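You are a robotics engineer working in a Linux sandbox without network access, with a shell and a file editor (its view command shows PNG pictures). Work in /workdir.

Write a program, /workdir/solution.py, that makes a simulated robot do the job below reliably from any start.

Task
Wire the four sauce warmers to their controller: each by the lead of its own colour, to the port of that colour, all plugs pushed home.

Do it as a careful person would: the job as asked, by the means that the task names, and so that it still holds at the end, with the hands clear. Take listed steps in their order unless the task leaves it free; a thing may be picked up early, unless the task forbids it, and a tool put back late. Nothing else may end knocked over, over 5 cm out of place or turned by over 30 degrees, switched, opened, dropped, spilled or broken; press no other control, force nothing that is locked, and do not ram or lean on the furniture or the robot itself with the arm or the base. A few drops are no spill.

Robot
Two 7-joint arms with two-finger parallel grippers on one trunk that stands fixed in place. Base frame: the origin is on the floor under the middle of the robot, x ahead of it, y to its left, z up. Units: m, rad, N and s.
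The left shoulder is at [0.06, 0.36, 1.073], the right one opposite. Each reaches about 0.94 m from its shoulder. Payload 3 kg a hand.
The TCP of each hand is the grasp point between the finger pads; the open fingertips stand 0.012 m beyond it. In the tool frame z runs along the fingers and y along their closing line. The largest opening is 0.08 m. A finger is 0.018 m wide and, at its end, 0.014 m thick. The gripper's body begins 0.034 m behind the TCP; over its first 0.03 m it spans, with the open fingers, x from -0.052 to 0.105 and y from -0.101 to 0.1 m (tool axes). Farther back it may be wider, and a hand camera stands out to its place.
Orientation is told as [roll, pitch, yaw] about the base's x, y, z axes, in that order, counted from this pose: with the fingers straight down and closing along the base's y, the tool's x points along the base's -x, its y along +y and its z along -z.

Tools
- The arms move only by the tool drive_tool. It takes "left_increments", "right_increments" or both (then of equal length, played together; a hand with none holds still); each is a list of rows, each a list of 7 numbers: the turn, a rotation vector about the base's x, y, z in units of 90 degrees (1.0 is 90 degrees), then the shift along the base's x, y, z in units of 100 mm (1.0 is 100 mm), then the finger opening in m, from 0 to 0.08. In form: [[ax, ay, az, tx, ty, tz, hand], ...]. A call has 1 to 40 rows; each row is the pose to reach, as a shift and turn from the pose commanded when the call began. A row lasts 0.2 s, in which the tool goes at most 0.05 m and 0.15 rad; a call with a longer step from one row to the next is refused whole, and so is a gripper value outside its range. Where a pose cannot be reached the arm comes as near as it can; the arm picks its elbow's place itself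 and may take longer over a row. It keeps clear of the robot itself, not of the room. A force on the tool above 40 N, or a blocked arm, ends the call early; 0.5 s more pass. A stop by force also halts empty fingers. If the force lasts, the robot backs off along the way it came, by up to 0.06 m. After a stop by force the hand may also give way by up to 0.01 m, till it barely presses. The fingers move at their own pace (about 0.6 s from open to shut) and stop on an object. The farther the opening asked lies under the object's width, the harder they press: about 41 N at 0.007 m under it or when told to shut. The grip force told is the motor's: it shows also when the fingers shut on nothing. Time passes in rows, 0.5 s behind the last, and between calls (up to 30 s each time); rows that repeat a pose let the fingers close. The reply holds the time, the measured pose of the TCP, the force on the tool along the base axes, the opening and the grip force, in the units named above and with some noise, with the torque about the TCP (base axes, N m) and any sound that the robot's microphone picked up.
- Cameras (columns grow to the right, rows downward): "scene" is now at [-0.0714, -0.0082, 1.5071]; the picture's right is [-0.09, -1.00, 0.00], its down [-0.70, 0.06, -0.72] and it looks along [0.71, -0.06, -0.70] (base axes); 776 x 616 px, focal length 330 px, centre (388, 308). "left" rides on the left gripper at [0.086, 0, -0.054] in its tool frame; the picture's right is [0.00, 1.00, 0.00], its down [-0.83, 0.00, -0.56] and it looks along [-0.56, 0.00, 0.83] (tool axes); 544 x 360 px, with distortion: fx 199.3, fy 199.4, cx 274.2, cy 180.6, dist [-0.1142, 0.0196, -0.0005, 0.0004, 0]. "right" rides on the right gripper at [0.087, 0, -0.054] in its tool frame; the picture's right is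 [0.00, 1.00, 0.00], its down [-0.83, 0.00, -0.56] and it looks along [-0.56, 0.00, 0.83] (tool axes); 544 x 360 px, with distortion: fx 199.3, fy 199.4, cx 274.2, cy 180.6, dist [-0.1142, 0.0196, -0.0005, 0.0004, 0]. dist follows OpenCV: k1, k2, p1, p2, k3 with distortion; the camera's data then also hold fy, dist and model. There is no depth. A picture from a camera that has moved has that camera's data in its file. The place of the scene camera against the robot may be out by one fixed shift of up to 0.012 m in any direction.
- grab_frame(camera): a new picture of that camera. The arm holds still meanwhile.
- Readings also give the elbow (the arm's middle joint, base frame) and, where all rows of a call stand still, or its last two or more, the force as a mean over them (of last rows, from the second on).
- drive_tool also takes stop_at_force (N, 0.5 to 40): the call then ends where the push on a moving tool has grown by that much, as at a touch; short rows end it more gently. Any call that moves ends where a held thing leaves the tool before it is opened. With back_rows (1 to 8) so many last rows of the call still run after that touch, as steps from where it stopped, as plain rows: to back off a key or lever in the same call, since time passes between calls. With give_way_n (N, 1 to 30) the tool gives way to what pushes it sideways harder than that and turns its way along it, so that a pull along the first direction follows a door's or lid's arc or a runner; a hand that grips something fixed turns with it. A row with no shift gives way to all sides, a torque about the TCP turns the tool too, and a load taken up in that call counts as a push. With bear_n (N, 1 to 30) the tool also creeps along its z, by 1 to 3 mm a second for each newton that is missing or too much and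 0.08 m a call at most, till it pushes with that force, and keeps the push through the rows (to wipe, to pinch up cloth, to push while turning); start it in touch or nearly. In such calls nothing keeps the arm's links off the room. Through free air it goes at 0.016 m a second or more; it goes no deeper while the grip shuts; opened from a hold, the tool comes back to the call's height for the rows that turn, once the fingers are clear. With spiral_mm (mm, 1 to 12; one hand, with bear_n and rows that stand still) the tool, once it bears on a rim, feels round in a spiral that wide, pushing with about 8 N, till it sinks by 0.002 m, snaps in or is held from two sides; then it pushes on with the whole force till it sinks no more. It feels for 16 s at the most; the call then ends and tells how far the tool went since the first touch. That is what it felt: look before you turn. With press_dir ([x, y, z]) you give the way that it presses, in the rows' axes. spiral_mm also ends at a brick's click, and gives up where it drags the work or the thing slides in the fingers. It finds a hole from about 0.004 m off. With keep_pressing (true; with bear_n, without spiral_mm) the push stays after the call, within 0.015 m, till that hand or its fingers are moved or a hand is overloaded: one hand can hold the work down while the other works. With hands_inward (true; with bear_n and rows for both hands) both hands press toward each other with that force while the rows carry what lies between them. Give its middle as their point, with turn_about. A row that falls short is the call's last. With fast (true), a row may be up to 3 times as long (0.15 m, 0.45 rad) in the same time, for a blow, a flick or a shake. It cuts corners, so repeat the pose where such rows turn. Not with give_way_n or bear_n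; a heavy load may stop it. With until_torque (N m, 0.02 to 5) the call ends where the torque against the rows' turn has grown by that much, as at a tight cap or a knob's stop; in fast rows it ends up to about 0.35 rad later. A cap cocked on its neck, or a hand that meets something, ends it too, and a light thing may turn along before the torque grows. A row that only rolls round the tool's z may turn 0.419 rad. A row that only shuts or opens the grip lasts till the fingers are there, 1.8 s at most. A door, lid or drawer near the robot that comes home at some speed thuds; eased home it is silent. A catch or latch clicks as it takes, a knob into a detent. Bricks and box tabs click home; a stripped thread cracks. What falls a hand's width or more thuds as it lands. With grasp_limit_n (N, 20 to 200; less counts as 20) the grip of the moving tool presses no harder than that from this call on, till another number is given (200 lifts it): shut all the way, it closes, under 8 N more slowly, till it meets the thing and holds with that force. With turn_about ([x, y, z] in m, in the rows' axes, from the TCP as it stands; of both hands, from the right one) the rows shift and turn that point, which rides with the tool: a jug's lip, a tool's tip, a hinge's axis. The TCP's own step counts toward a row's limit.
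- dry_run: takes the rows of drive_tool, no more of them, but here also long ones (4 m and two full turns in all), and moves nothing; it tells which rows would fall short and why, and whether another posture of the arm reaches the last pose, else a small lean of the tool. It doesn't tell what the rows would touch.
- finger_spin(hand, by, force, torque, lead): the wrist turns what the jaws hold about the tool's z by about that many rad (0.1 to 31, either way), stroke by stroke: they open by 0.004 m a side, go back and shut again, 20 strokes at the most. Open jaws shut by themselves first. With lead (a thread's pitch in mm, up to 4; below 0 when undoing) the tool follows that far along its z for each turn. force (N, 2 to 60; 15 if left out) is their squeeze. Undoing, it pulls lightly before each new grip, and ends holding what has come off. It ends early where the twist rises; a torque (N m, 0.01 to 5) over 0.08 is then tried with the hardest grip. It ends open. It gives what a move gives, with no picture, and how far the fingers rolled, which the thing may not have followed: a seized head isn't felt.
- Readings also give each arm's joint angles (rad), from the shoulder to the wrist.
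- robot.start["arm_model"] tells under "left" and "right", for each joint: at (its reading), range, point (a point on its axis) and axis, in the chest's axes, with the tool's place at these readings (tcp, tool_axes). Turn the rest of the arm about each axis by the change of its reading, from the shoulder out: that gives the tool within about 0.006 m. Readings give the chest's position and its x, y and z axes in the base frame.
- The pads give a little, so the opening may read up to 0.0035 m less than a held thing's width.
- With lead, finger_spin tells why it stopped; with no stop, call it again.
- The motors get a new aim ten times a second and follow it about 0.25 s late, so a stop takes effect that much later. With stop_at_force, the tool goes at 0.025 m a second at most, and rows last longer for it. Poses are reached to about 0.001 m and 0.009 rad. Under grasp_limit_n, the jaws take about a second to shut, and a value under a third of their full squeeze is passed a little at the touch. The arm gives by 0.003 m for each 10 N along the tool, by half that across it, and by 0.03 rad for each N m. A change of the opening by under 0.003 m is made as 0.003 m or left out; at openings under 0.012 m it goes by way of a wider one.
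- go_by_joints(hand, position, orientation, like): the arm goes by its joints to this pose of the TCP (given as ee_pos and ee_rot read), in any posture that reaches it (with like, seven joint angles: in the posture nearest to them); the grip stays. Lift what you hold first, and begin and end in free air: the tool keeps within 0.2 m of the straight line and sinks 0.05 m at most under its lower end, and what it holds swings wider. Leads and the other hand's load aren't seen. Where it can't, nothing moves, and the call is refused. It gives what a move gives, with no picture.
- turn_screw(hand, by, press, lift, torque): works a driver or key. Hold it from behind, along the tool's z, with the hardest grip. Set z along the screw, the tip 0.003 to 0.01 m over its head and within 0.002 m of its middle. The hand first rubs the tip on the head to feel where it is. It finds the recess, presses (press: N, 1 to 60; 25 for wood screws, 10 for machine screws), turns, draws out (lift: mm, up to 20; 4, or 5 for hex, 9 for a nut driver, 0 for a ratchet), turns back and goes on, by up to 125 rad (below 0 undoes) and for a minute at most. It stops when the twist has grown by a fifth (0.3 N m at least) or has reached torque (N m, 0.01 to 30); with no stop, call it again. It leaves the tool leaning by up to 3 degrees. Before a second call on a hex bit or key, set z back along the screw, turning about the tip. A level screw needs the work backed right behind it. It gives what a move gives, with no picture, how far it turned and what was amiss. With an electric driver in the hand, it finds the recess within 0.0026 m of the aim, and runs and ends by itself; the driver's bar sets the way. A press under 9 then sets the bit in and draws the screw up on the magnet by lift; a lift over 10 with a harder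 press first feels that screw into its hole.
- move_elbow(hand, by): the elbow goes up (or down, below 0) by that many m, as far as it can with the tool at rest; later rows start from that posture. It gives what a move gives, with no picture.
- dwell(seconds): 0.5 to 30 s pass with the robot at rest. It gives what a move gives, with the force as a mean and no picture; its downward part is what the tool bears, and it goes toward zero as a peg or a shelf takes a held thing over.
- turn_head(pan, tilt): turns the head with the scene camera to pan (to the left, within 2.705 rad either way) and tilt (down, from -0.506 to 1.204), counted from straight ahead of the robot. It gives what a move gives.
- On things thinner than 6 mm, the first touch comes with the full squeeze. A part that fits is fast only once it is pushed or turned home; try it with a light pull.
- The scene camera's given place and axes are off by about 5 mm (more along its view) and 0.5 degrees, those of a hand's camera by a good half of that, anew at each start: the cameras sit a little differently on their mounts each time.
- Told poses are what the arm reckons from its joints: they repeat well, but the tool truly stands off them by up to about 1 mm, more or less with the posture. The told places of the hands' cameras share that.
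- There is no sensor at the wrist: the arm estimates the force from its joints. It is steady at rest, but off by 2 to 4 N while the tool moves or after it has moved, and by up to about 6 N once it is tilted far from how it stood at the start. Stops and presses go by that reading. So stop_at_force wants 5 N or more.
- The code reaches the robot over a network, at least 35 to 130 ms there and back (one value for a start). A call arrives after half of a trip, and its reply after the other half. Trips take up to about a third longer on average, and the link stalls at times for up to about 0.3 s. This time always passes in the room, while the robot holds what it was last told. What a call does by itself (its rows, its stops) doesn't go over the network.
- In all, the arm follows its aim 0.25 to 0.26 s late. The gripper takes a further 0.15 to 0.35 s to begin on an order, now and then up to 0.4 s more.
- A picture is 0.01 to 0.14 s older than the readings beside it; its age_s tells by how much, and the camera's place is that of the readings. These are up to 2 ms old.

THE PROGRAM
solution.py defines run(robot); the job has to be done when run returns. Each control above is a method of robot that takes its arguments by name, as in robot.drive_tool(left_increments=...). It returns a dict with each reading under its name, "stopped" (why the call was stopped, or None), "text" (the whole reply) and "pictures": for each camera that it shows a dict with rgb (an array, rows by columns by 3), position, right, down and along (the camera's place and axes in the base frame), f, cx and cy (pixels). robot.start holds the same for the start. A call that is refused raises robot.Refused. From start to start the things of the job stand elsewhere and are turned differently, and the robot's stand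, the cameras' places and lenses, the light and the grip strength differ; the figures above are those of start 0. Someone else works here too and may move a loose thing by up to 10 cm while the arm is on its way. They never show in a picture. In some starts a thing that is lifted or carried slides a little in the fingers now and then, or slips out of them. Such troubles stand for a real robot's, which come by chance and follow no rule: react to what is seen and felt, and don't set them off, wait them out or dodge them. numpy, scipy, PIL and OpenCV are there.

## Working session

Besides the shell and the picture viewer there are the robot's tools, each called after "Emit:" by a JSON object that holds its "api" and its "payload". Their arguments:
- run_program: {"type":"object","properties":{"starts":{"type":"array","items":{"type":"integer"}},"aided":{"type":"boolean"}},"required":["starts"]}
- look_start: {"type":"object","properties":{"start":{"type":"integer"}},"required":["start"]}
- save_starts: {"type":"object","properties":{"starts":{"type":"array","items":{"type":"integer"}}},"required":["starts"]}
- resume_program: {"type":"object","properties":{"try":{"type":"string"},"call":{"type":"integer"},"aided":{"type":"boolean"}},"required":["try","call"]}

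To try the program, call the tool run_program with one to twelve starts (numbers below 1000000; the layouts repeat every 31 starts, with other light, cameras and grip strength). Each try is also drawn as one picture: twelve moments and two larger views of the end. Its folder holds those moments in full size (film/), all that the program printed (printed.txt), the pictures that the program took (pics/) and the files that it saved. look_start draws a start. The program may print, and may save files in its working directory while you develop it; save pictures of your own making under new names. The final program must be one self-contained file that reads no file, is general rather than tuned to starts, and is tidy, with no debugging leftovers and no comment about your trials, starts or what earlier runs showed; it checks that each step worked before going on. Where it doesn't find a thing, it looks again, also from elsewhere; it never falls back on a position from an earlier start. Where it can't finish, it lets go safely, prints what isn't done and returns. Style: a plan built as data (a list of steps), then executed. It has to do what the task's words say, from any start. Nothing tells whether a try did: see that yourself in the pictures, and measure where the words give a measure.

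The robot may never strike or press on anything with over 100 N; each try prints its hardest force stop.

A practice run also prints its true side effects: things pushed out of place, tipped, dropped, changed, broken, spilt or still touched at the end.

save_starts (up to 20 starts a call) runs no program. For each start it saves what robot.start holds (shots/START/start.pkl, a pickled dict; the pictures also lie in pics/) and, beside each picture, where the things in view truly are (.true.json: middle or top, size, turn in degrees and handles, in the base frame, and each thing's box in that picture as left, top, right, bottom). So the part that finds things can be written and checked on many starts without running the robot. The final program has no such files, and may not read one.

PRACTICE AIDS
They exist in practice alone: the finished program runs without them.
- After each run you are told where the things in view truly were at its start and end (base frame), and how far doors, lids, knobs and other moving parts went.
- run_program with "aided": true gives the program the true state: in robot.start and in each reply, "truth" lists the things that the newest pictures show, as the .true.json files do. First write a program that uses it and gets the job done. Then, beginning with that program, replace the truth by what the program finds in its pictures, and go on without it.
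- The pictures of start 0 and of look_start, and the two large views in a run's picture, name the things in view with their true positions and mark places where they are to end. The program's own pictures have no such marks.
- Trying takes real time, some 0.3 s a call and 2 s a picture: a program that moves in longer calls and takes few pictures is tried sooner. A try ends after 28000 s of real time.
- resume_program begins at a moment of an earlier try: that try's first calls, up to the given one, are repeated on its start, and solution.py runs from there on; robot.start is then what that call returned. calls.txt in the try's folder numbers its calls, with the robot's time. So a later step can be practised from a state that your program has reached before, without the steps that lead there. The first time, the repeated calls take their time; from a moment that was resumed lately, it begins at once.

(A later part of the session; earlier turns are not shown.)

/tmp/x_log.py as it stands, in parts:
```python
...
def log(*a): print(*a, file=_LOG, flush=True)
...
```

Emit:
{"api": "run_program", "payload": {"starts": [0,5,9,17], "aided": true}}

```text
start 0: the program ran to its end; ended at 1121 s after 777 calls; force stops 2, the hardest at 44 N; side effects: none; picture: runs/016_start0/film.png
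truly, at the start (base frame, m): red lead middle [0.65, -0.385, 0.742]; red plug middle [0.612, -0.239, 0.746], turned -68.0 degrees; red plug middle [0.655, -0.234, 0.746], turned 11.0 degrees; yellow lead middle [0.64, 0.295, 0.742]; yellow plug middle [0.623, 0.145, 0.747], turned -90.0 degrees; yellow plug middle [0.665, 0.146, 0.746], turned 74.0 degrees; green lead middle [0.717, -0.239, 0.742]; green plug middle [0.628, -0.117, 0.746], turned -128.0 degrees; green plug middle [0.667, -0.097, 0.746], turned 28.0 degrees; blue lead middle [0.612, 0.151, 0.742]; blue plug middle [0.668, 0.011, 0.746], turned 163.0 degrees; blue plug middle [0.706, 0.033, 0.746], turned 130.0 degrees; gravy warmer middle [0.851, 0.295, 0.808], turned -84.0 degrees; curry warmer middle [0.86, 0.14, 0.808], turned -90.0 degrees
truly, at the end (base frame, m): red lead middle [0.659, -0.173, 0.751]; red plug middle [0.626, -0.088, 0.747], turned -132.0 degrees; red plug middle [0.761, -0.036, 0.774], turned -67.0 degrees; yellow lead middle [0.622, 0.079, 0.753]; yellow plug middle [0.753, 0.007, 0.774], turned -125.0 degrees; yellow plug middle [0.781, 0.14, 0.774], turned -160.0 degrees; green lead middle [0.672, -0.225, 0.752]; green plug middle [0.777, -0.123, 0.774], turned -7.0 degrees; green plug middle [0.84, -0.237, 0.774], turned 27.0 degrees; blue lead middle [0.706, -0.244, 0.754]; blue plug middle [0.885, -0.364, 0.774], turned -116.0 degrees; blue plug middle [0.769, -0.08, 0.774], turned -168.0 degrees; warmer controller middle [0.838, -0.044, 0.771], turned -80.0 degrees; pesto warmer middle [0.919, -0.236, 0.808], turned -89.0 degrees; curry warmer middle [0.86, 0.14, 0.808], turned -90.0 degrees; gravy warmer middle [0.851, 0.295, 0.808], turned -84.0 degrees
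Trouble: no plug is home in the red warmer
abort clock

start 5: the program ran to its end; ended at 1120 s after 756 calls; force stops 1, the hardest at 40 N; side effects: none; picture: runs/016_start5/film.png
truly, at the start (base frame, m): red lead middle [0.599, -0.232, 0.743]; red plug middle [0.594, -0.072, 0.746], turned 36.0 degrees; red plug middle [0.623, -0.095, 0.746], turned 9.0 degrees; yellow lead middle [0.641, 0.227, 0.742]; yellow plug middle [0.695, 0.085, 0.746], turned 121.0 degrees; yellow plug middle [0.733, 0.108, 0.746], turned -174.0 degrees; green lead middle [0.662, -0.169, 0.743]; green plug middle [0.671, -0.02, 0.746], turned -177.0 degrees; green plug middle [0.715, -0.027, 0.746], turned 129.0 degrees; blue lead middle [0.668, 0.318, 0.743]; blue plug middle [0.67, 0.16, 0.748], turned 1.0 degrees; blue plug middle [0.725, 0.183, 0.746], turned -97.0 degrees; pesto warmer middle [0.829, -0.082, 0.808], turned -88.0 degrees; cream warmer middle [0.869, -0.267, 0.808], turned -107.0 degrees; curry warmer middle [0.837, 0.284, 0.808], turned -83.0 degrees
truly, at the end (base frame, m): red lead middle [0.526, -0.116, 0.717]; red plug middle [0.598, 0.02, 0.747], turned -126.0 degrees; red plug middle [0.625, -0.027, 0.747], turned -118.0 degrees; yellow lead middle [0.616, 0.211, 0.751]; yellow plug middle [0.766, 0.157, 0.773], turned -160.0 degrees; yellow plug middle [0.759, 0.275, 0.774], turned 119.0 degrees; green lead middle [0.637, -0.066, 0.756]; green plug middle [0.749, -0.085, 0.773], turned -3.0 degrees; green plug middle [0.778, 0.025, 0.774], turned -63.0 degrees; blue lead middle [0.64, 0.167, 0.751]; blue plug middle [0.642, 0.049, 0.746], turned -123.0 degrees; blue plug middle [0.774, 0.07, 0.774], turned -122.0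 degrees; pesto warmer middle [0.83, -0.082, 0.808], turned -88.0 degrees; warmer controller middle [0.846, 0.098, 0.771], turned -85.0 degrees; cream warmer middle [0.869, -0.267, 0.808], turned -107.0 degrees; curry warmer middle [0.837, 0.284, 0.808], turned -83.0 degrees
Trouble: no plug is home in the blue warmer
abort clock

start 9: the program ran to its end; ended at 1131 s after 758 calls; force stops 2, the hardest at 50 N; side effects: none; picture: runs/016_start9/film.png
truly, at the start (base frame, m): red lead middle [0.575, -0.273, 0.742]; red plug middle [0.617, -0.128, 0.746], turned -14.0 degrees; red plug middle [0.657, -0.146, 0.746], turned -17.0 degrees; yellow lead middle [0.7, 0.199, 0.743]; yellow plug middle [0.627, 0.068, 0.746], turned -136.0 degrees; yellow plug middle [0.668, 0.051, 0.746], turned 167.0 degrees; green lead middle [0.699, -0.206, 0.742]; green plug middle [0.671, -0.055, 0.746], turned 103.0 degrees; green plug middle [0.714, -0.061, 0.746], turned 64.0 degrees; blue lead middle [0.746, 0.3, 0.744]; blue plug middle [0.692, 0.157, 0.746], turned -90.0 degrees; blue plug middle [0.739, 0.151, 0.746], turned 148.0 degrees; pesto warmer middle [0.807, -0.142, 0.808], turned -91.0 degrees; curry warmer middle [0.839, 0.241, 0.808], turned -87.0 degrees; gravy warmer middle [0.828, 0.401, 0.808], turned -73.0 degrees; cream warmer middle [0.873, -0.308, 0.808], turned -103.0 degrees
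truly, at the end (base frame, m): red lead middle [0.505, -0.099, 0.703]; red plug middle [0.641, -0.083, 0.747], turned 180.0 degrees; red plug middle [0.623, -0.048, 0.748], turned -146.0 degrees; yellow lead middle [0.731, 0.222, 0.763]; yellow plug middle [0.755, 0.237, 0.773], turned 178.0 degrees; yellow plug middle [0.763, 0.115, 0.774], turned -93.0 degrees; green lead middle [0.606, -0.065, 0.755]; green plug middle [0.728, -0.141, 0.774], turned 82.0 degrees; green plug middle [0.755, -0.017, 0.774], turned -15.0 degrees; blue lead middle [0.719, 0.205, 0.748]; blue plug middle [0.645, 0.241, 0.747], turned -150.0 degrees; blue plug middle [0.758, 0.027, 0.774], turned -151.0 degrees; warmer controller middle [0.834, 0.044, 0.771], turned -93.0 degrees; curry warmer middle [0.839, 0.241, 0.808], turned -87.0 degrees; pesto warmer middle [0.807, -0.142, 0.808], turned -91.0 degrees; gravy warmer middle [0.828, 0.4, 0.808], turned -73.0 degrees
Trouble: no plug is home in the blue warmer
Trouble: no plug is home in the yellow warmer
abort clock

start 17: the program ran to its end; ended at 600 s after 378 calls; force stops 2, the hardest at 41 N; side effects: sw blue lead b is still touched; picture: runs/016_start17/film.png
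truly, at the start (base frame, m): red lead middle [0.571, -0.223, 0.743]; red plug middle [0.537, -0.076, 0.746], turned 141.0 degrees; red plug middle [0.581, -0.073, 0.746], turned -178.0 degrees; yellow lead middle [0.673, 0.256, 0.742]; yellow plug middle [0.655, 0.106, 0.746], turned -177.0 degrees; yellow plug middle [0.699, 0.107, 0.746], turned -33.0 degrees; green lead middle [0.638, -0.28, 0.743]; green plug middle [0.667, -0.133, 0.746], turned -122.0 degrees; green plug middle [0.71, -0.145, 0.746], turned -36.0 degrees; blue lead middle [0.758, 0.083, 0.742]; blue plug middle [0.667, -0.037, 0.746], turned -64.0 degrees; blue plug middle [0.706, -0.058, 0.746], turned -87.0 degrees; curry warmer middle [0.792, 0.133, 0.809], turned -84.0 degrees; pesto warmer middle [0.822, -0.244, 0.808], turned -94.0 degrees; gravy warmer middle [0.812, 0.284, 0.808], turned -80.0 degrees; cream warmer middle [0.851, -0.409, 0.808], turned -111.0 degrees
truly, at the end (base frame, m): red lead middle [0.542, -0.221, 0.744]; red plug middle [0.535, -0.073, 0.746], turned -81.0 degrees; red plug middle [0.581, -0.073, 0.746], turned 52.0 degrees; yellow lead middle [0.673, 0.256, 0.742]; yellow plug middle [0.655, 0.106, 0.746], turned -177.0 degrees; yellow plug middle [0.699, 0.107, 0.746], turned -77.0 degrees; green lead middle [0.6, -0.198, 0.749]; green plug middle [0.746, -0.115, 0.774], turned -72.0 degrees; green plug middle [0.737, -0.242, 0.769], turned -10.0 degrees; blue lead middle [0.699, -0.047, 0.779]; blue plug middle [0.751, -0.072, 0.774], turned -66.0 degrees; blue plug middle [0.684, -0.233, 0.833], turned -17.0 degrees; pesto warmer middle [0.823, -0.244, 0.808], turned -94.0 degrees; warmer controller middle [0.827, -0.058, 0.771], turned -96.0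 degrees; cream warmer middle [0.851, -0.409, 0.808], turned -111.0 degrees; curry warmer middle [0.773, 0.106, 0.808], turned -94.0 degrees
Trouble: no plug is home in the green warmer
abort troubles
```

```bash
cd /workdir/runs && grep -v "^  #" 016_start0/log.txt | grep -v "^   " | cut -c1-210
```

```text
STEP calibrate @0 p0
STEP survey @14 p6
STEP feel_table @18 p8
table 0.7411 @22 p8
STEP connect the green warmer @22 p8
fetch the green warmer green[666.  -96.3 747.6] y117 p0.1 green[ 627.2 -117.   747.6] y117 p0.1 | way @30 p11
take green[666.  -96.3 747.6] y117 p0.1 0.3913 right G(a0 u0.00 t0.30 r0.00 c1 e0) @31 p11
hover green[665.2 -96.4 747.3] y117 p0.2 0.9577 @35 p12
hold [ 2.3 -0.  -8.7] 0.0123 @38 p12
carry 0.0980 0.0000 @38 p12
box green [ 855.7 -239.1  769.9] y0.9 -> [ 855.2 -237.4  774.4] y0.1 @42 p13
box controller [780.2 -56.1 772.9] y9.9 -> [780.  -55.2 776.4] y9.8 @42 p13
box blue [ 902.7 -374.7  774.5] y-18.8 -> [ 898.2 -370.5  774.2] y-20.8 @42 p13
slip -0.0008 0.0123 @44 p14
probe 0.0000 [ 0.4 -0.   0.4] @46 p14
box green [ 855.2 -237.4  774.4] y0.1 -> [ 854.6 -237.4  774.4] y0.1 @63 p15
seat the green warmer 0.0009 True @63 p15
STEP connect the green port @63 p15
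box blue [ 898.2 -370.5  774.2] y-20.8 -> [ 902.8 -374.8  774.9] y-18.6 @68 p17
box controller [780.  -55.2 776.4] y9.8 -> [780.  -55.8 773.3] y9.8 @71 p18
fetch the green port green[ 651.1 -160.4  747.6] y108 p0.1 | way @71 p18
take green[ 651.1 -160.4  747.6] y108 p0.1 0.4199 right G(a0 u0.00 t0.30 r0.00 c1 e0) @72 p18
hover green[ 650.8 -160.4  747.5] y108 p1.6 0.9718 @76 p19
hold [ 2.5 -0.  -8.7] 0.0120 @79 p19
carry 0.0980 0.0000 @79 p19
box controller [780.  -55.8 773.3] y9.8 -> [779.9 -55.3 775. ] y9.7 @82 p20
slip -0.0006 0.0120 @84 p21
probe 0.0000 [ 0.1  0.2 -0.5] @86 p21
box controller [779.9 -55.3 775. ] y9.7 -> [780.  -55.1 774.4] y9.9 @103 p22
seat the green port 0.0009 True @103 p22
STEP connect the blue port @103 p22
fetch the blue port blue[707.3  31.6 747.6] y301 p-0.1 blue[669.4   9.2 747.6] y300 p-0.0 | way blue[669.4   9.2 747.6] y300 p-0.0 @111 p25
take blue[669.4   9.2 747.6] y300 p-0.0 0.0000 left G(a0 u0.00 t0.30 r0.00 c1 e0) @112 p25
hover blue[669.    9.  746.7] y301 p-1.3 0.9315 @116 p26
hold [ 2.5  0.  -8.7] 0.0123 @119 p26
put blue[616.  -21.  747.6] y-59 p0.0 0.0119 0.0000 @119 p26
carry 0.0980 0.0000 @119 p26
fetch the blue port blue[707.1  31.8 747.6] y301 p-0.1 blue[617.3 -19.9 747.6] y121 p0.1 | way @133 p29
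take blue[707.1  31.8 747.6] y301 p-0.1 1.1800 left G(a0 u0.00 t0.30 r0.12 c1 e0) @142 p29
hover blue[706.1  32.2 748. ] y301 p-3.9 0.8873 @146 p30
hold [  4.2  -0.  -12.4] 0.0120 @149 p30
put blue[694.   17.3 747.6] y-31 p0.0 0.0000 0.0000 @149 p30
carry 0.0980 0.0000 @149 p30
fetch the blue port blue[695.8  14.  747.6] y328 p-0.0 blue[617.5 -19.8 747.6] y300 p-0.1 | way blue[617.5 -19.8 747.6] y300 p-0.1 @162 p33
take blue[615.5 -19.  747.6] y300 p-0.1 0.0000 right G(a0 u0.00 t0.30 r0.00 c1 e0) @167 p34
hover blue[615.7 -19.3 748.6] y300 p-1.2 0.9577 @171 p35
hold [ 2.7 -0.  -8.6] 0.0120 @174 p35
put blue[629.  -94.1 747.6] y-61 p0.0 0.0000 0.0000 @174 p35
carry 0.0980 0.0000 @174 p35
box yellow [796.2 138.9 774.7] y0.9 -> [794.1 137.8 776.4] y0.2 @188 p38
fetch the blue port blue[721.3 -36.1 747.6] y308 p-0.1 blue[626.5 -94.5 747.6] y117 p0.0 | way @188 p38
take blue[721.3 -36.1 747.6] y308 p-0.1 0.4217 right G(a0 u0.00 t0.30 r0.23 c1 e0) @189 p38
hover blue[720.7 -36.2 749.4] y308 p-2.6 0.9444 @193 p39
hold [  4.4  -0.  -15. ] 0.0120 @196 p39
carry 0.0980 0.0000 @196 p39
box controller [780.  -55.1 774.4] y9.9 -> [780.  -55.7 774.2] y10.0 @200 p40
box green [ 854.6 -237.4  774.4] y0.1 -> [ 851.  -236.4  774.7] y1.0 @200 p40
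slip 0.0024 0.0120 @202 p41
probe 0.0000 [-0.4 -1.  -0.7] @204 p41
box controller [780.  -55.7 774.2] y10.0 -> [779.8 -55.4 773.7] y10.1 @219 p42
seat the blue port 0.0047 False @219 p42
box controller [779.8 -55.4 773.7] y10.1 -> [780.4 -55.4 773.6] y10.0 @236 p43
seat the blue port 0.0042 False @236 p43
box controller [780.4 -55.4 773.6] y10.0 -> [780.3 -55.5 773.7] y10.0 @254 p44
seat the blue port 0.0017 True @254 p44
STEP connect the blue warmer @254 p44
box green [ 851.  -236.4  774.7] y1.0 -> [ 856.3 -238.9  773.8] y-1.6 @259 p46
fetch the blue warmer blue[ 631.9 -120.1  747.6] y307 p-0.1 | way @262 p47
take blue[ 631.9 -120.1  747.6] y307 p-0.1 0.0000 right G(a0 u0.00 t0.30 r0.00 c1 e0) @263 p47
hover blue[ 631.9 -120.3  748.7] y307 p-1.7 0.9577 @267 p48
hold [ 2.1  0.  -8.9] 0.0120 @270 p48
carry 0.0980 0.0000 @270 p48
box blue [ 902.8 -374.8  774.9] y-18.6 -> [ 899.4 -370.5  774.6] y-20.4 @273 p49
box green [ 856.3 -238.9  773.8] y-1.6 -> [ 853.8 -238.5  777. ] y0.1 @273 p49
slip 0.0006 0.0120 @275 p50
probe 0.0000 [-0.2  0.1  0.4] @277 p50
box blue [ 899.4 -370.5  774.6] y-20.4 -> [ 899.5 -370.5  774.3] y-21.4 @293 p51
seat the blue warmer 0.0009 True @293 p51
STEP connect the yellow warmer @293 p51
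box green [ 853.8 -238.5  777. ] y0.1 -> [ 855.1 -239.1  770.4] y0.5 @298 p53
box blue [ 899.5 -370.5  774.3] y-21.4 -> [ 904.3 -375.2  773.8] y-18.6 @298 p53
fetch the yellow warmer yellow[644.9 148.1 747.6] y16 p-0.0 yellow[ 620.8 -210.9  747.6] y-57 p-0.0 | way @301 p54
take yellow[644.9 148.1 747.6] y16 p-0.0 0.1192 left G(a0 u0.00 t0.30 r0.00 c1 e0) @302 p54
hover yellow[644.7 148.3 747.8] y16 p-0.5 0.9718 @306 p55
hold [ 2.6 -0.  -8.4] 0.0123 @309 p55
carry 0.0980 0.0000 @309 p55
box yellow [794.1 137.8 776.4] y0.2 -> [796.4 139.3 774.6] y-0.1 @312 p56
slip -0.0009 0.0123 @314 p57
probe 0.0000 [ 0.  -0.3 -0. ] @316 p57
box yellow [796.4 139.3 774.6] y-0.1 -> [795.8 139.3 774.9] y-0.2 @332 p58
seat the yellow warmer 0.0010 True @332 p58
STEP connect the yellow port @332 p58
fetch the yellow port yellow[ 626.6 -206.9  747.6] y287 p-0.1 | way @340 p61
take yellow[ 626.6 -206.9  747.6] y287 p-0.1 1.7339 right G(a-10 u0.00 t0.30 r0.00 c5 e0) @342 p61
hover yellow[ 626.8 -207.2  748.7] y287 p-3.7 0.8451 @346 p62
hold [ 14.   -0.  -12.6] 0.0120 @349 p62
carry 0.0980 0.0000 @349 p62
box controller [780.3 -55.5 773.7] y10.0 -> [779.9 -55.7 774. ] y10.1 @352 p63
slip 0.0000 0.0120 @354 p64
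probe 0.0000 [-0.3  0.1  0.2] @356 p64
box controller [779.9 -55.7 774. ] y10.1 -> [780.  -56.4 773.5] y10.1 @371 p65
seat the yellow port 0.0017 True @371 p65
STEP connect the red port @371 p65
fetch the red port red[ 655.  -234.6  747.6] y95 p-0.0 red[ 624.2 -250.1  747.6] y87 p0.1 | way @379 p68
take red[ 655.  -234.6  747.6] y95 p-0.0 1.5378 right G(a0 u0.00 t0.15 r0.12 c5 e0) @380 p68
hover red[ 654.9 -234.7  747.8] y96 p-0.8 0.9437 @384 p69
hold [  3.    0.  -16.4] 0.0117 @387 p69
carry 0.0980 0.0000 @387 p69
box controller [780.  -56.4 773.5] y10.1 -> [780.8 -55.8 773.6] y10.1 @391 p70
box yellow [795.8 139.3 774.9] y-0.2 -> [794.7 136.6 775.7] y0.0 @391 p70
slip -0.0000 0.0117 @393 p71
probe 0.0000 [0.3 0.4 0.8] @395 p71
box controller [780.8 -55.8 773.6] y10.1 -> [780.3 -55.6 773.7] y10.1 @411 p72
seat the red port 0.0015 True @411 p72
STEP connect the red warmer @411 p72
fetch the red warmer red[ 612.9 -218.4  747.6] y60 p-0.1 | way @419 p75
take red[ 612.9 -218.4  747.6] y60 p-0.1 3.3919 right G(a0 u0.00 t0.30 r0.00 c5 e0) @424 p75
hover red[ 613.  -218.3  747.8] y59 p-2.0 0.9718 @428 p76
hold [  3.9  -0.  -13. ] 0.0120 @431 p76
put red[ 629.3 -113.2  747.6] y59 p0.0 0.0000 0.0000 @431 p76
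carry 0.0980 0.0000 @431 p76
fetch the red warmer red[ 624.7 -112.2  747.6] y59 p-0.1 | way @444 p79
take red[ 624.7 -112.2  747.6] y59 p-0.1 1.2116 right G(a0 u0.00 t0.30 r0.00 c1 e0) @454 p79
hover red[ 624.9 -112.   748.4] y58 p-4.2 0.9718 @458 p80
hold [ 2.9  0.  -7.9] 0.0123 @461 p80
put red[ 629.3 -112.3  747.6] y58 p0.0 0.0000 0.0000 @461 p80
carry 0.0980 0.0000 @461 p80
fetch the red warmer red[ 623.7 -111.2  747.6] y58 p-0.1 | way @475 p83
take red[ 623.7 -111.2  747.6] y58 p-0.1 1.1476 right G(a0 u0.00 t0.30 r0.00 c1 e0) @485 p83
hover red[ 623.8 -111.   748.2] y57 p-4.1 0.9577 @489 p84
hold [ 2.1  0.  -8.3] 0.0123 @492 p84
put red[ 629.3 -111.2  747.6] y57 p0.0 0.0000 0.0000 @492 p84
carry 0.0980 0.0000 @492 p84
fetch the red warmer red[ 625.1 -110.6  747.6] y56 p-0.1 | way @506 p87
take red[ 625.1 -110.6  747.6] y56 p-0.1 1.1905 right G(a0 u0.00 t0.30 r0.00 c1 e0) @516 p87
hover red[ 625.2 -110.4  748.4] y56 p-3.4 0.9718 @520 p88
hold [ 2.8  0.  -7.7] 0.0123 @523 p88
put red[ 629.3 -110.5  747.6] y56 p0.0 0.0000 0.0000 @523 p88
carry 0.0980 0.0000 @523 p88
fetch the red warmer red[ 623.2 -109.   747.6] y55 p-0.1 | way @537 p91
take red[ 623.2 -109.   747.6] y55 p-0.1 1.2044 right G(a0 u0.00 t0.30 r0.00 c1 e0) @547 p91
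hover red[ 623.3 -108.9  748.4] y55 p-2.9 0.9577 @551 p92
hold [ 3.1  0.  -8.7] 0.0123 @554 p92
put red[ 629.3 -109.3  747.6] y55 p0.0 0.0000 0.0000 @554 p92
carry 0.0980 0.0000 @554 p92
fetch the red warmer red[ 624.3 -107.   747.6] y55 p-0.1 | way @568 p95
take red[ 624.3 -107.   747.6] y55 p-0.1 1.1795 right G(a0 u0.00 t0.30 r0.00 c1 e0) @578 p95
hover red[ 624.7 -106.9  748.1] y54 p-2.9 0.9577 @582 p96
hold [ 2.3 -0.  -8.6] 0.0123 @585 p96
put red[ 629.3 -106.8  747.6] y55 p0.0 0.0000 0.0000 @585 p96
carry 0.0980 0.0000 @585 p96
fetch the red warmer red[ 624.2 -104.4  747.6] y52 p-0.1 | way @599 p99
take red[ 624.2 -104.4  747.6] y52 p-0.1 1.2307 right G(a0 u0.00 t0.30 r0.00 c1 e0) @609 p99
hover red[ 624.7 -104.3  747.8] y52 p-2.0 0.9577 @613 p100
hold [ 3.  -0.  -9.1] 0.0123 @616 p100
put red[ 629.3 -104.3  747.6] y52 p0.0 0.0000 0.0000 @616 p100
carry 0.0980 0.0000 @616 p100
box blue [ 904.3 -375.2  773.8] y-18.6 -> [ 899.4 -373.2  775.3] y-14.5 @627 p102
fetch the red warmer red[ 624.7 -101.9  747.6] y50 p-0.1 | way @630 p103
take red[ 624.7 -101.9  747.6] y50 p-0.1 1.1930 right G(a0 u0.00 t0.30 r0.00 c1 e0) @640 p103
hover red[ 625.1 -101.7  747.7] y50 p-0.7 0.9577 @644 p104
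hold [ 2.7 -0.  -8. ] 0.0123 @647 p104
put red[ 629.3 -101.7  747.6] y50 p0.0 0.0000 0.0000 @647 p104
carry 0.0980 0.0000 @647 p104
fetch the red warmer red[ 627.  -100.5  747.6] y48 p-0.1 | way @661 p107
take red[ 627.  -100.5  747.6] y48 p-0.1 1.2177 right G(a0 u0.00 t0.30 r0.00 c1 e0) @671 p107
hover red[ 627.5 -100.4  747.3] y48 p0.5 0.9437 @675 p108
hold [ 2.6 -0.  -8.3] 0.0123 @678 p108
put red[ 629.3 -100.3  747.6] y48 p0.0 0.0000 0.0000 @678 p108
carry 0.0980 0.0000 @678 p108
box green [ 855.1 -239.1  770.4] y0.5 -> [ 857.9 -239.9  774.6] y1.3 @689 p110
box blue [ 899.4 -373.2  775.3] y-14.5 -> [ 902.3 -374.6  774.3] y-16.5 @689 p110
fetch the red warmer red[625.7 -97.2 747.6] y48 p-0.1 | way @692 p111
take red[625.7 -97.2 747.6] y48 p-0.1 1.1913 right G(a0 u0.00 t0.30 r0.00 c1 e0) @702 p111
hover red[626.  -97.2 747.7] y48 p0.4 0.9437 @706 p112
hold [ 2.5 -0.  -8.7] 0.0120 @709 p112
put red[629.3 -96.9 747.6] y48 p0.0 0.0000 0.0000 @709 p112
carry 0.0980 0.0000 @709 p112
fetch the red warmer red[625.1 -93.4 747.6] y48 p-0.1 | way @723 p115
take red[625.1 -93.4 747.6] y48 p-0.1 1.1913 right G(a0 u0.00 t0.30 r0.00 c1 e0) @733 p115
hover red[625.4 -93.3 747.5] y49 p-0.3 0.9577 @737 p116
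hold [ 3.1 -0.  -8.5] 0.0120 @740 p116
put red[629.3 -93.3 747.6] y49 p0.0 0.0000 0.0000 @740 p116
carry 0.0980 0.0000 @740 p116
fetch the red warmer red[626.1 -90.1 747.6] y48 p-0.1 | way @754 p119
take red[626.1 -90.1 747.6] y48 p-0.1 1.1438 right G(a0 u0.00 t0.30 r0.00 c1 e0) @764 p119
hover red[627.3 -90.2 747.4] y48 p1.6 0.9014 @768 p120
hold [ 3.2  0.  -9.5] 0.0120 @771 p120
put red[629.3 -90.2 747.6] y48 p0.0 0.0000 0.0000 @771 p120
carry 0.0980 0.0000 @771 p120
STEP inspect the green warmer @777 p120
```

```bash
cd /workdir/dev && python3 seq.py 016_start0:0:999:16
```

```text
(no output)
```

View /workdir/dev/a.png

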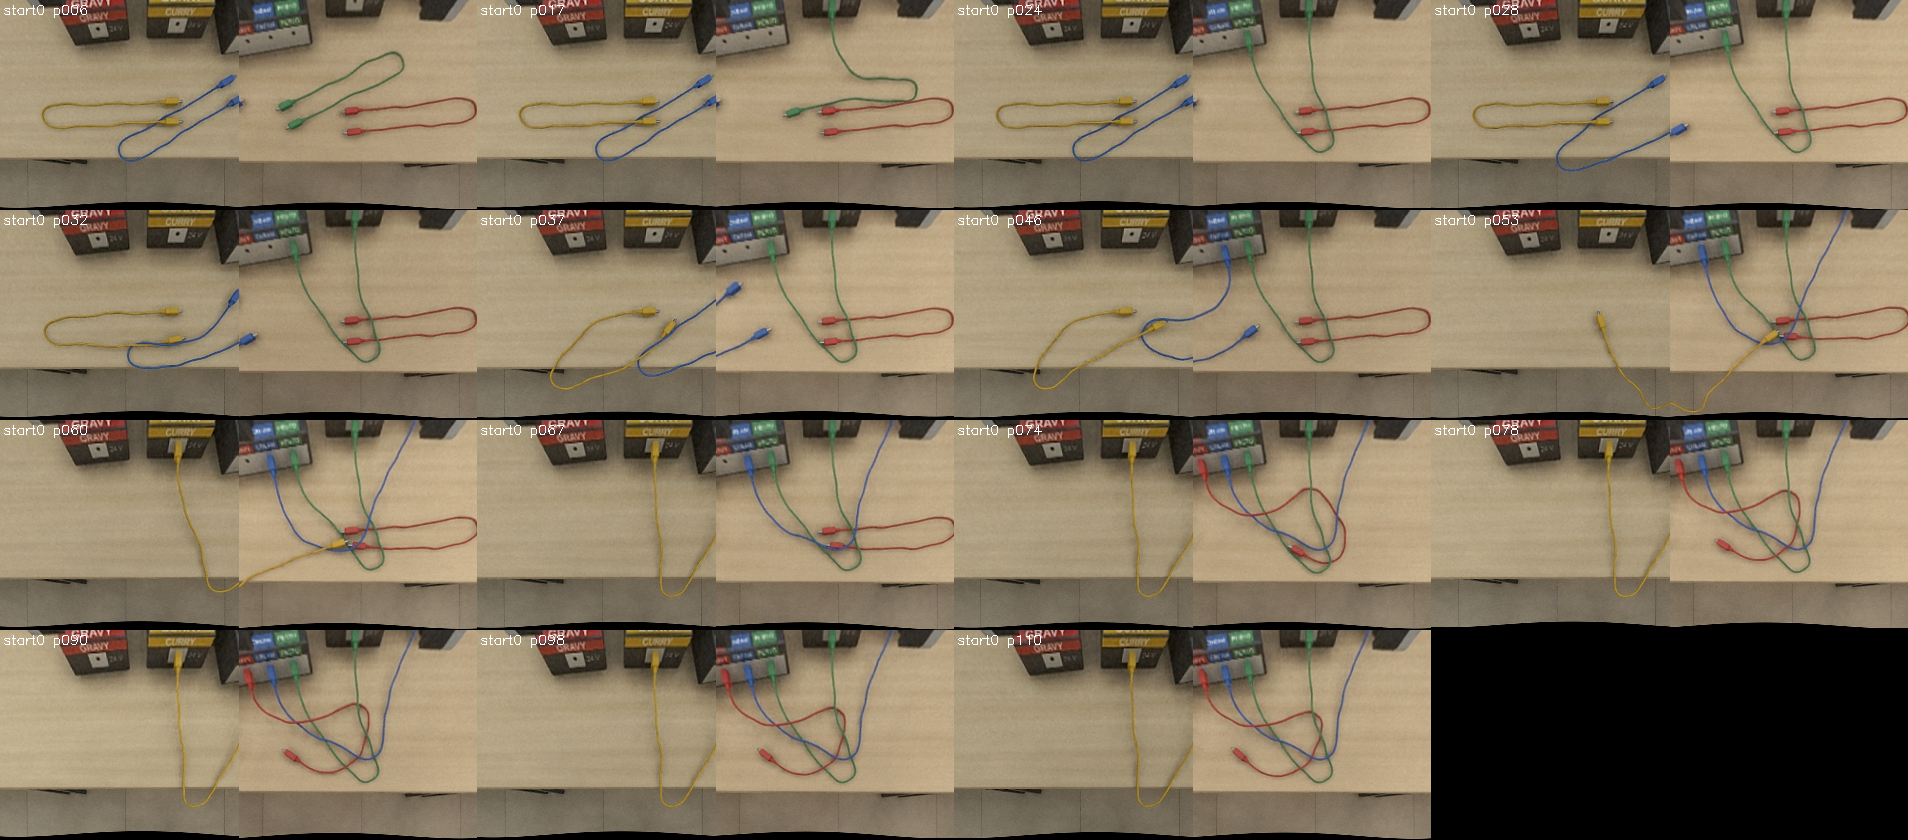

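```bash
cd /workdir/runs && cat > /workdir/dev/notes.sh <<'EOF'
#!/bin/bash
# notes.sh run [regex-to-drop]
grep -v "^  #" /workdir/runs/$1/log.txt | grep -v "^   " | grep -Ev "^(box|carry|hover|hold|probe|slip|STEP (cal|surv|feel)|table${2:+|$2})" | sed -E 's/ 747\.[0-9]\]/]/g; s/ p-?[0-9]+\.[0-9]//g; s/\.[0-9] / /g; s/\.[0-9]\]/]/g; s/  +/ /g; s/\[ /[/g' | cut -c1-190
EOF
chmod +x /workdir/dev/notes.sh; /workdir/dev/notes.sh 016_start5
```

```text
STEP connect the green warmer @22 p8
fetch the green warmer green[714. -25 746] y78 green[670 -18 746] y78 | way @30 p11
take green[714. -25 746] y78 1.8558 right G(a-5 u0.00 t0.00 r-0.33 c1 e0) @32 p11
put green[633 79 746] y79 0.0000 0.0000 @39 p12
fetch the green warmer green[683 21. 746] y52 green[634. 76. 746] y86 | way @52 p15
take green[683 21. 746] y52 0.9934 left G(a0 u0.00 t0.30 r-0.12 c1 e0) @53 p15
seat the green warmer 0.0032 False @85 p19
seat the green warmer 0.0032 True @104 p20
STEP connect the green port @104 p20
fetch the green port green[626 53. 746] y77 | way @112 p23
take green[626 53. 746] y77 0.7502 left G(a-5 u0.00 t0.30 r0.00 c1 e0) @113 p23
seat the green port 0.0010 True @153 p27
STEP connect the blue port @153 p27
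fetch the blue port blue[725 182. 746] y285 blue[671 159 746] y273 | way blue[671 159 746] y273 yellow[694 83 746] y296 @161 p30
take blue[671 159 746] y273 2.4556 left G(a0 u0.00 t0.30 r0.00 c5 e0) @162 p30
put blue[623 130. 746] y-56 0.0000 0.0000 @169 p31
fetch the blue port blue[725 181 746] y290 blue[624 127 746] y299 | way yellow[694 83 746] y297 @182 p34
take yellow[695 83 746] y300 0.9238 left G(a0 u0.00 t0.30 r0.12 c1 e0) @185 p35
put yellow[623 25 746] y-62 0.0000 0.0000 @192 p36
fetch the blue port blue[725 181 746] y290 blue[624 127 746] y299 | way @206 p39
take blue[725 181 746] y290 0.6120 left G(a0 u0.00 t0.15 r0.23 c1 e0) @207 p39
seat the blue port 0.0018 True @238 p43
STEP connect the blue warmer @238 p43
fetch the blue warmer blue[596 112 746] y305 | way @246 p46
take blue[596 112 746] y305 1.4634 left G(a0 u0.00 t0.30 r0.00 c5 e0) @256 p46
put blue[620 127 746] y-54 0.0032 0.0002 @263 p47
fetch the blue warmer blue[613 114 746] y310 | way @276 p50
take blue[613 114 746] y310 1.2346 left G(a0 u0.00 t0.30 r0.00 c5 e0) @286 p50
put blue[633 114 746] y-49 0.0000 0.0000 @293 p51
fetch the blue warmer blue[633 111 746] y318 | way @306 p54
take blue[633 111 746] y318 1.0000 left G(a0 u0.00 t0.30 r0.00 c1 e0) @313 p54
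put blue[637 111 746] y-41 0.0000 0.0000 @320 p55
fetch the blue warmer blue[631 97 746] y314 | way @334 p58
take blue[631 97 746] y314 1.0000 left G(a0 u0.00 t0.30 r0.00 c1 e0) @344 p58
put blue[637 98 746] y-45 0.0000 0.0000 @351 p59
fetch the blue warmer blue[637 93 746] y318 | way @365 p62
take blue[637 93 746] y318 1.0000 left G(a0 u0.00 t0.30 r0.00 c1 e0) @372 p62
put blue[637 94 746] y-41 0.0000 0.0023 @379 p63
fetch the blue warmer blue[638. 88 746] y320 | way @393 p66
take blue[638. 88 746] y320 1.0000 left G(a0 u0.00 t0.30 r0.00 c1 e0) @403 p66
put blue[637 88 746] y-39 0.0000 0.0020 @410 p67
fetch the blue warmer blue[636 77 746] y316 | way @424 p70
take blue[636 77 746] y316 1.0000 left G(a0 u0.00 t0.30 r0.00 c1 e0) @431 p70
put blue[637 93. 746] y-43 0.0000 0.0278 @438 p71
fetch the blue warmer blue[638 88 746] y324 | way @452 p74
take blue[638 88 746] y324 1.0000 left G(a0 u0.00 t0.30 r0.00 c1 e0) @462 p74
put blue[637 88 746] y-36 0.0000 0.0024 @469 p75
fetch the blue warmer blue[637 82 746] y325 | way @483 p78
take blue[637 82 746] y325 1.0000 left G(a0 u0.00 t0.30 r0.00 c1 e0) @493 p78
put blue[637 82 746] y-35 0.0031 0.0094 @500 p79
fetch the blue warmer blue[637 67 746] y319 | way @514 p82
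take blue[637 67 746] y319 1.0144 left G(a0 u0.00 t0.30 r0.00 c1 e0) @519 p82
put blue[637 97 746] y-41 0.0000 0.0255 @526 p83
fetch the blue warmer blue[636 86 746] y325 | way @540 p86
take blue[636 86 746] y325 1.0000 left G(a0 u0.00 t0.30 r0.00 c1 e0) @550 p86
put blue[637 85 746] y-35 0.0000 0.0056 @557 p87
fetch the blue warmer blue[637 72. 746] y321 | way @571 p90
take blue[637 72. 746] y321 1.0000 left G(a0 u0.00 t0.30 r0.00 c1 e0) @578 p90
put blue[637 87 746] y-38 0.0000 0.0276 @585 p91
STEP connect the yellow warmer @591 p91
fetch the yellow warmer yellow[734 106 746] y313 yellow[624 24 746] y294 | way @599 p94
take yellow[734 106 746] y313 1.0304 left G(a0 u0.00 t0.30 r0.23 c1 e0) @600 p94
seat the yellow warmer 0.0022 True @630 p98
STEP connect the yellow port @630 p98
fetch the yellow port yellow[624 23 746] y297 | way @638 p101
take yellow[624 23 746] y297 1.6769 left G(a0 u-0.45 t0.30 r0.00 c1 e0) @639 p101
seat the yellow port 0.0025 True @670 p105
STEP connect the red port @670 p105
straighten [-0 -0 0 2 0 0 -0] [-0 -0 -0 2 -0. 0 -0] @676 p107
fetch the red port red[610. -64 746] y92 red[592 -71 746] y79 | way @679 p108
take red[592 -71 746] y79 3.3873 right G(a-5 u0.00 t0.30 r0.00 c5 e0) @683 p108
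put red[611 3 746] y21 0.0219 0.0000 @690 p109
fetch the red port red[623 -42. 746] y67 red[609 3 746] y24 | way red[609 3 746] y24 @703 p112
take red[609 3 746] y24 0.7582 right G(a-10 u0.00 t0.30 r0.00 c1 e0) @705 p112
put red[598 19 746] y54 0.0479 0.0000 @712 p113
fetch the red port red[624 -41 746] y64 red[596 20 746] y56 | way @726 p116
take red[624 -41 746] y64 1.5206 right G(a0 u0.00 t0.30 r0.00 c1 e0) @735 p116
put red[624 -26 746] y63 0.0000 0.0000 @742 p117
fetch the red port red[624 -25 746] y63 red[596 20 746] y54 | way @756 p120
```

```bash
cd /workdir/dev && python3 seq.py 016_start5:0:999:16
```

```text
(no output)
```

View /workdir/dev/a.png

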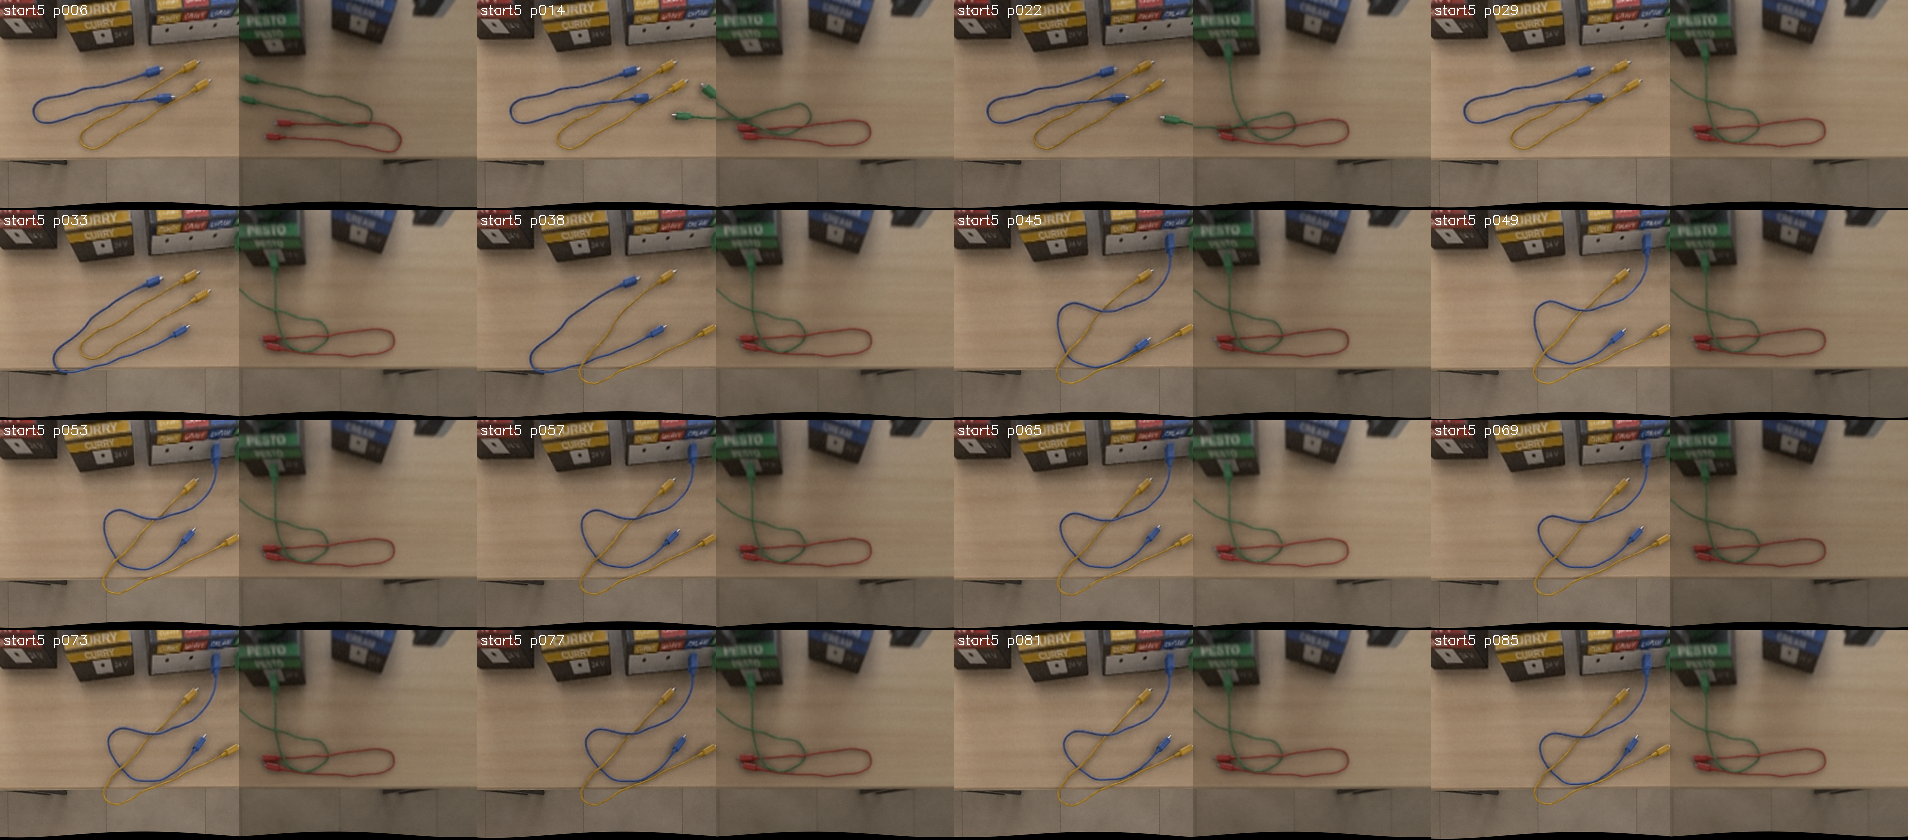

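```bash
cd /workdir && sed -n '/^  #33[0-9] /p;/^  #34[0-5] /p' runs/016_start5/log.txt | cut -c1-200; grep -n "can_follow" -B8 -A3 dev/v2/p6_job.py | head -70; sed -n '335,340p' runs/016_start5/calls.txt | cut -c1-600; ls runs/016_start5 | grep -v pkl
```

```text
  #330 [514.9 1s] r7 [0.5995, -0.1991, 0.9806] [-0.002, 0.001, -0.002] F [-0.7, 0.1, -0.6] op 0.0801   ['stops so far: 1, the hardest at 40 N']
  #331 pic 57 right
  #332 [518.0 2s] r7 [0.4698, -0.4208, 1.0091] [0.002, -0.002, 0.0] F [0.1, 1.3, -0.4] op 0.0801   ['stops so far: 1, the hardest at 40 N']
  #333 [519.4 1s] l4 [0.6623, 0.0969, 0.911] [0.005, 0.002, 0.002] F [-0.7, -0.3, 1.6] op 0.0801   ['stops so far: 1, the hardest at 40 N']
  #334 pic 58 left
  #335 dry ['right hand would fall short'] 0.7s
  #336 dry ['right hand would fall short'] 0.5s
  #337 dry ['right hand would fall short'] 0.3s
  #338 dry ['right hand would fall short'] 0.3s
  #339 dry ['right hand would fall short'] 0.3s
  #340 dry ['right hand would fall short'] 0.3s
  #341 dry ['right hand would fall short'] 0.3s
  #342 dry ['right hand would fall short'] 0.3s
  #343 dry ['right hand would fall short'] 0.3s
  #344 dry [] 0.1s
  #345 [522.7 1s] l7 [0.6292, 0.0993, 0.9091] [0.007, -0.302, -0.813] F [1.4, -0.5, -0.5] op 0.0216   ['stops so far: 1, the hardest at 40 N']
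134-
135-    def cheapest(self, options, serving):
136-        """Of (cost, pose, ...) options the best that an arm can reach, with that arm and its cost."""
137-        ranked = [(cost + (arm not in serving) + 10 * max(0.0, 0.03 - arm.spare_reach(pose)), arm, pose, *rest)
138-                  for (cost, pose, *rest), arm in itertools.product(options, self.arms)
139-                  if min(arm.spare_reach(pose), arm.spare_reach(self.overhead(pose))) > 0.003]
140-        for option in sorted(ranked, key=lambda option: option[0])[:8]:
141-            _, arm, pose, *_ = option
142:            if arm.can_follow([self.overhead(pose), pose]):
143-                return option
144-        return None
145-
335 520.3 s dry_run
336 520.4 s dry_run
337 520.4 s dry_run
338 520.5 s dry_run
339 520.5 s dry_run
340 520.5 s dry_run
calls.txt
film
film.png
log.txt
pics
printed.txt
solution.py
```

```bash
cd /workdir/dev && ./notes.sh 016_start9 | awk '/STEP connect the blue warmer/{s=1} /STEP connect the yellow warmer/{s=0} !s || n++<8' ; python3 seq.py 016_start9:0:60:12 016_start9:95:999:8
```

```text
STEP connect the green warmer @22 p8
fetch the green warmer green[713 -61 746] y81 green[670 -54 746] y81 | way red[656 -147. 746] y65 @30 p11
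take red[656 -147 746] y64 2.0850 right G(a0 u0.00 t0.30 r-0.23 c1 e-24) @34 p12
put red[621 -48 746] y36 0.0009 0.0000 @43 p13
fetch the green warmer green[713 -61 746] y82 green[670 -54 746] y82 | way @56 p16
take green[713 -61 746] y82 1.1016 right G(a0 u0.00 t0.00 r-0.33 c1 e0) @57 p16
put green[621 -1 746] y22 0.0333 0.0000 @64 p17
fetch the green warmer green[711 -72 746] y16 green[627 4 746] y36 | way @77 p20
take green[711 -72 746] y16 0.3709 right G(a0 u0.00 t0.30 r-0.12 c1 e0) @78 p20
seat the green warmer 0.0008 True @108 p24
STEP connect the green port @108 p24
fetch the green port green[632 9 746] y44 | way @116 p27
take green[632 9 746] y44 0.3291 left G(a0 u0.00 t0.30 r0.00 c1 e0) @117 p27
seat the green port 0.0013 True @146 p31
STEP connect the blue port @146 p31
fetch the blue port blue[738 150 746] y260 blue[690 156 746] y255 | way blue[690 156 746] y255 yellow[666 50 746] y251 @154 p34
take blue[690 156 746] y255 1.0637 left G(a-5 u0.00 t0.15 r0.12 c5 e0) @155 p34
put blue[622 171 746] y-6 0.0000 0.0000 @162 p35
fetch the blue port blue[738 150 746] y260 blue[609 139 746] y300 | way yellow[666 50 746] y250 @175 p38
take yellow[666 50 746] y250 0.5125 left G(a0 u0.00 t0.15 r0.12 c1 e0) @178 p39
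put yellow[609 5 746] y-34 0.0246 0.0000 @185 p40
fetch the blue port blue[726. 152 746] y257 blue[608 139 746] y299 | way @199 p43
take blue[726. 152 746] y257 1.0179 left G(a0 u0.45 t0.15 r0.23 c1 e0) @200 p43
haul stop [0 3. -1] 0.0117 @208 p44
seat the blue port 0.0013 True @235 p47
STEP connect the blue warmer @235 p47
fetch the blue warmer blue[572. 146 746] y325 | way @243 p50
take blue[572. 146 746] y325 1.0000 left G(a0 u0.00 t0.30 r0.00 c1 e0) @253 p50
put blue[597 177. 746] y-37 0.0496 0.0000 @260 p51
fetch the blue warmer blue[591 176. 746] y325 | way @274 p54
take blue[591 176. 746] y325 1.0000 left G(a0 u0.00 t0.30 r0.00 c1 e0) @284 p54
put blue[597 176 746] y-37 0.0496 0.0000 @291 p55
fetch the blue warmer blue[591 175 746] y324 | way @305 p58
STEP connect the yellow warmer @607 p95
fetch the yellow warmer yellow[622. 58 746] y272 yellow[598 22 746] y273 | way @615 p98
take yellow[622. 58 746] y272 0.7643 left G(a0 u0.00 t0.30 r0.00 c5 e0) @616 p98
seat the yellow warmer 0.0047 False @647 p102
seat the yellow warmer 0.0048 False @664 p103
seat the yellow warmer 0.0048 False @681 p104
seat the yellow warmer 0.0050 False @698 p105
STEP connect the yellow port @698 p105
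tow 0.4800 left P[604. 237. 751.] y21 t0.00 r0.00 15 P[708. 297. 763.] y21 t0.00 r0.00 @707 p108
pinched 0.0031 @712 p108
fetch the yellow port yellow[604 308 746] y202 | way @725 p111
take yellow[604 308 746] y202 0.2832 left G(a0 u0.00 t0.30 r0.00 c1 e0) @726 p111
seat the yellow port 0.0020 True @758 p115
STEP connect the red port @758 p115
```

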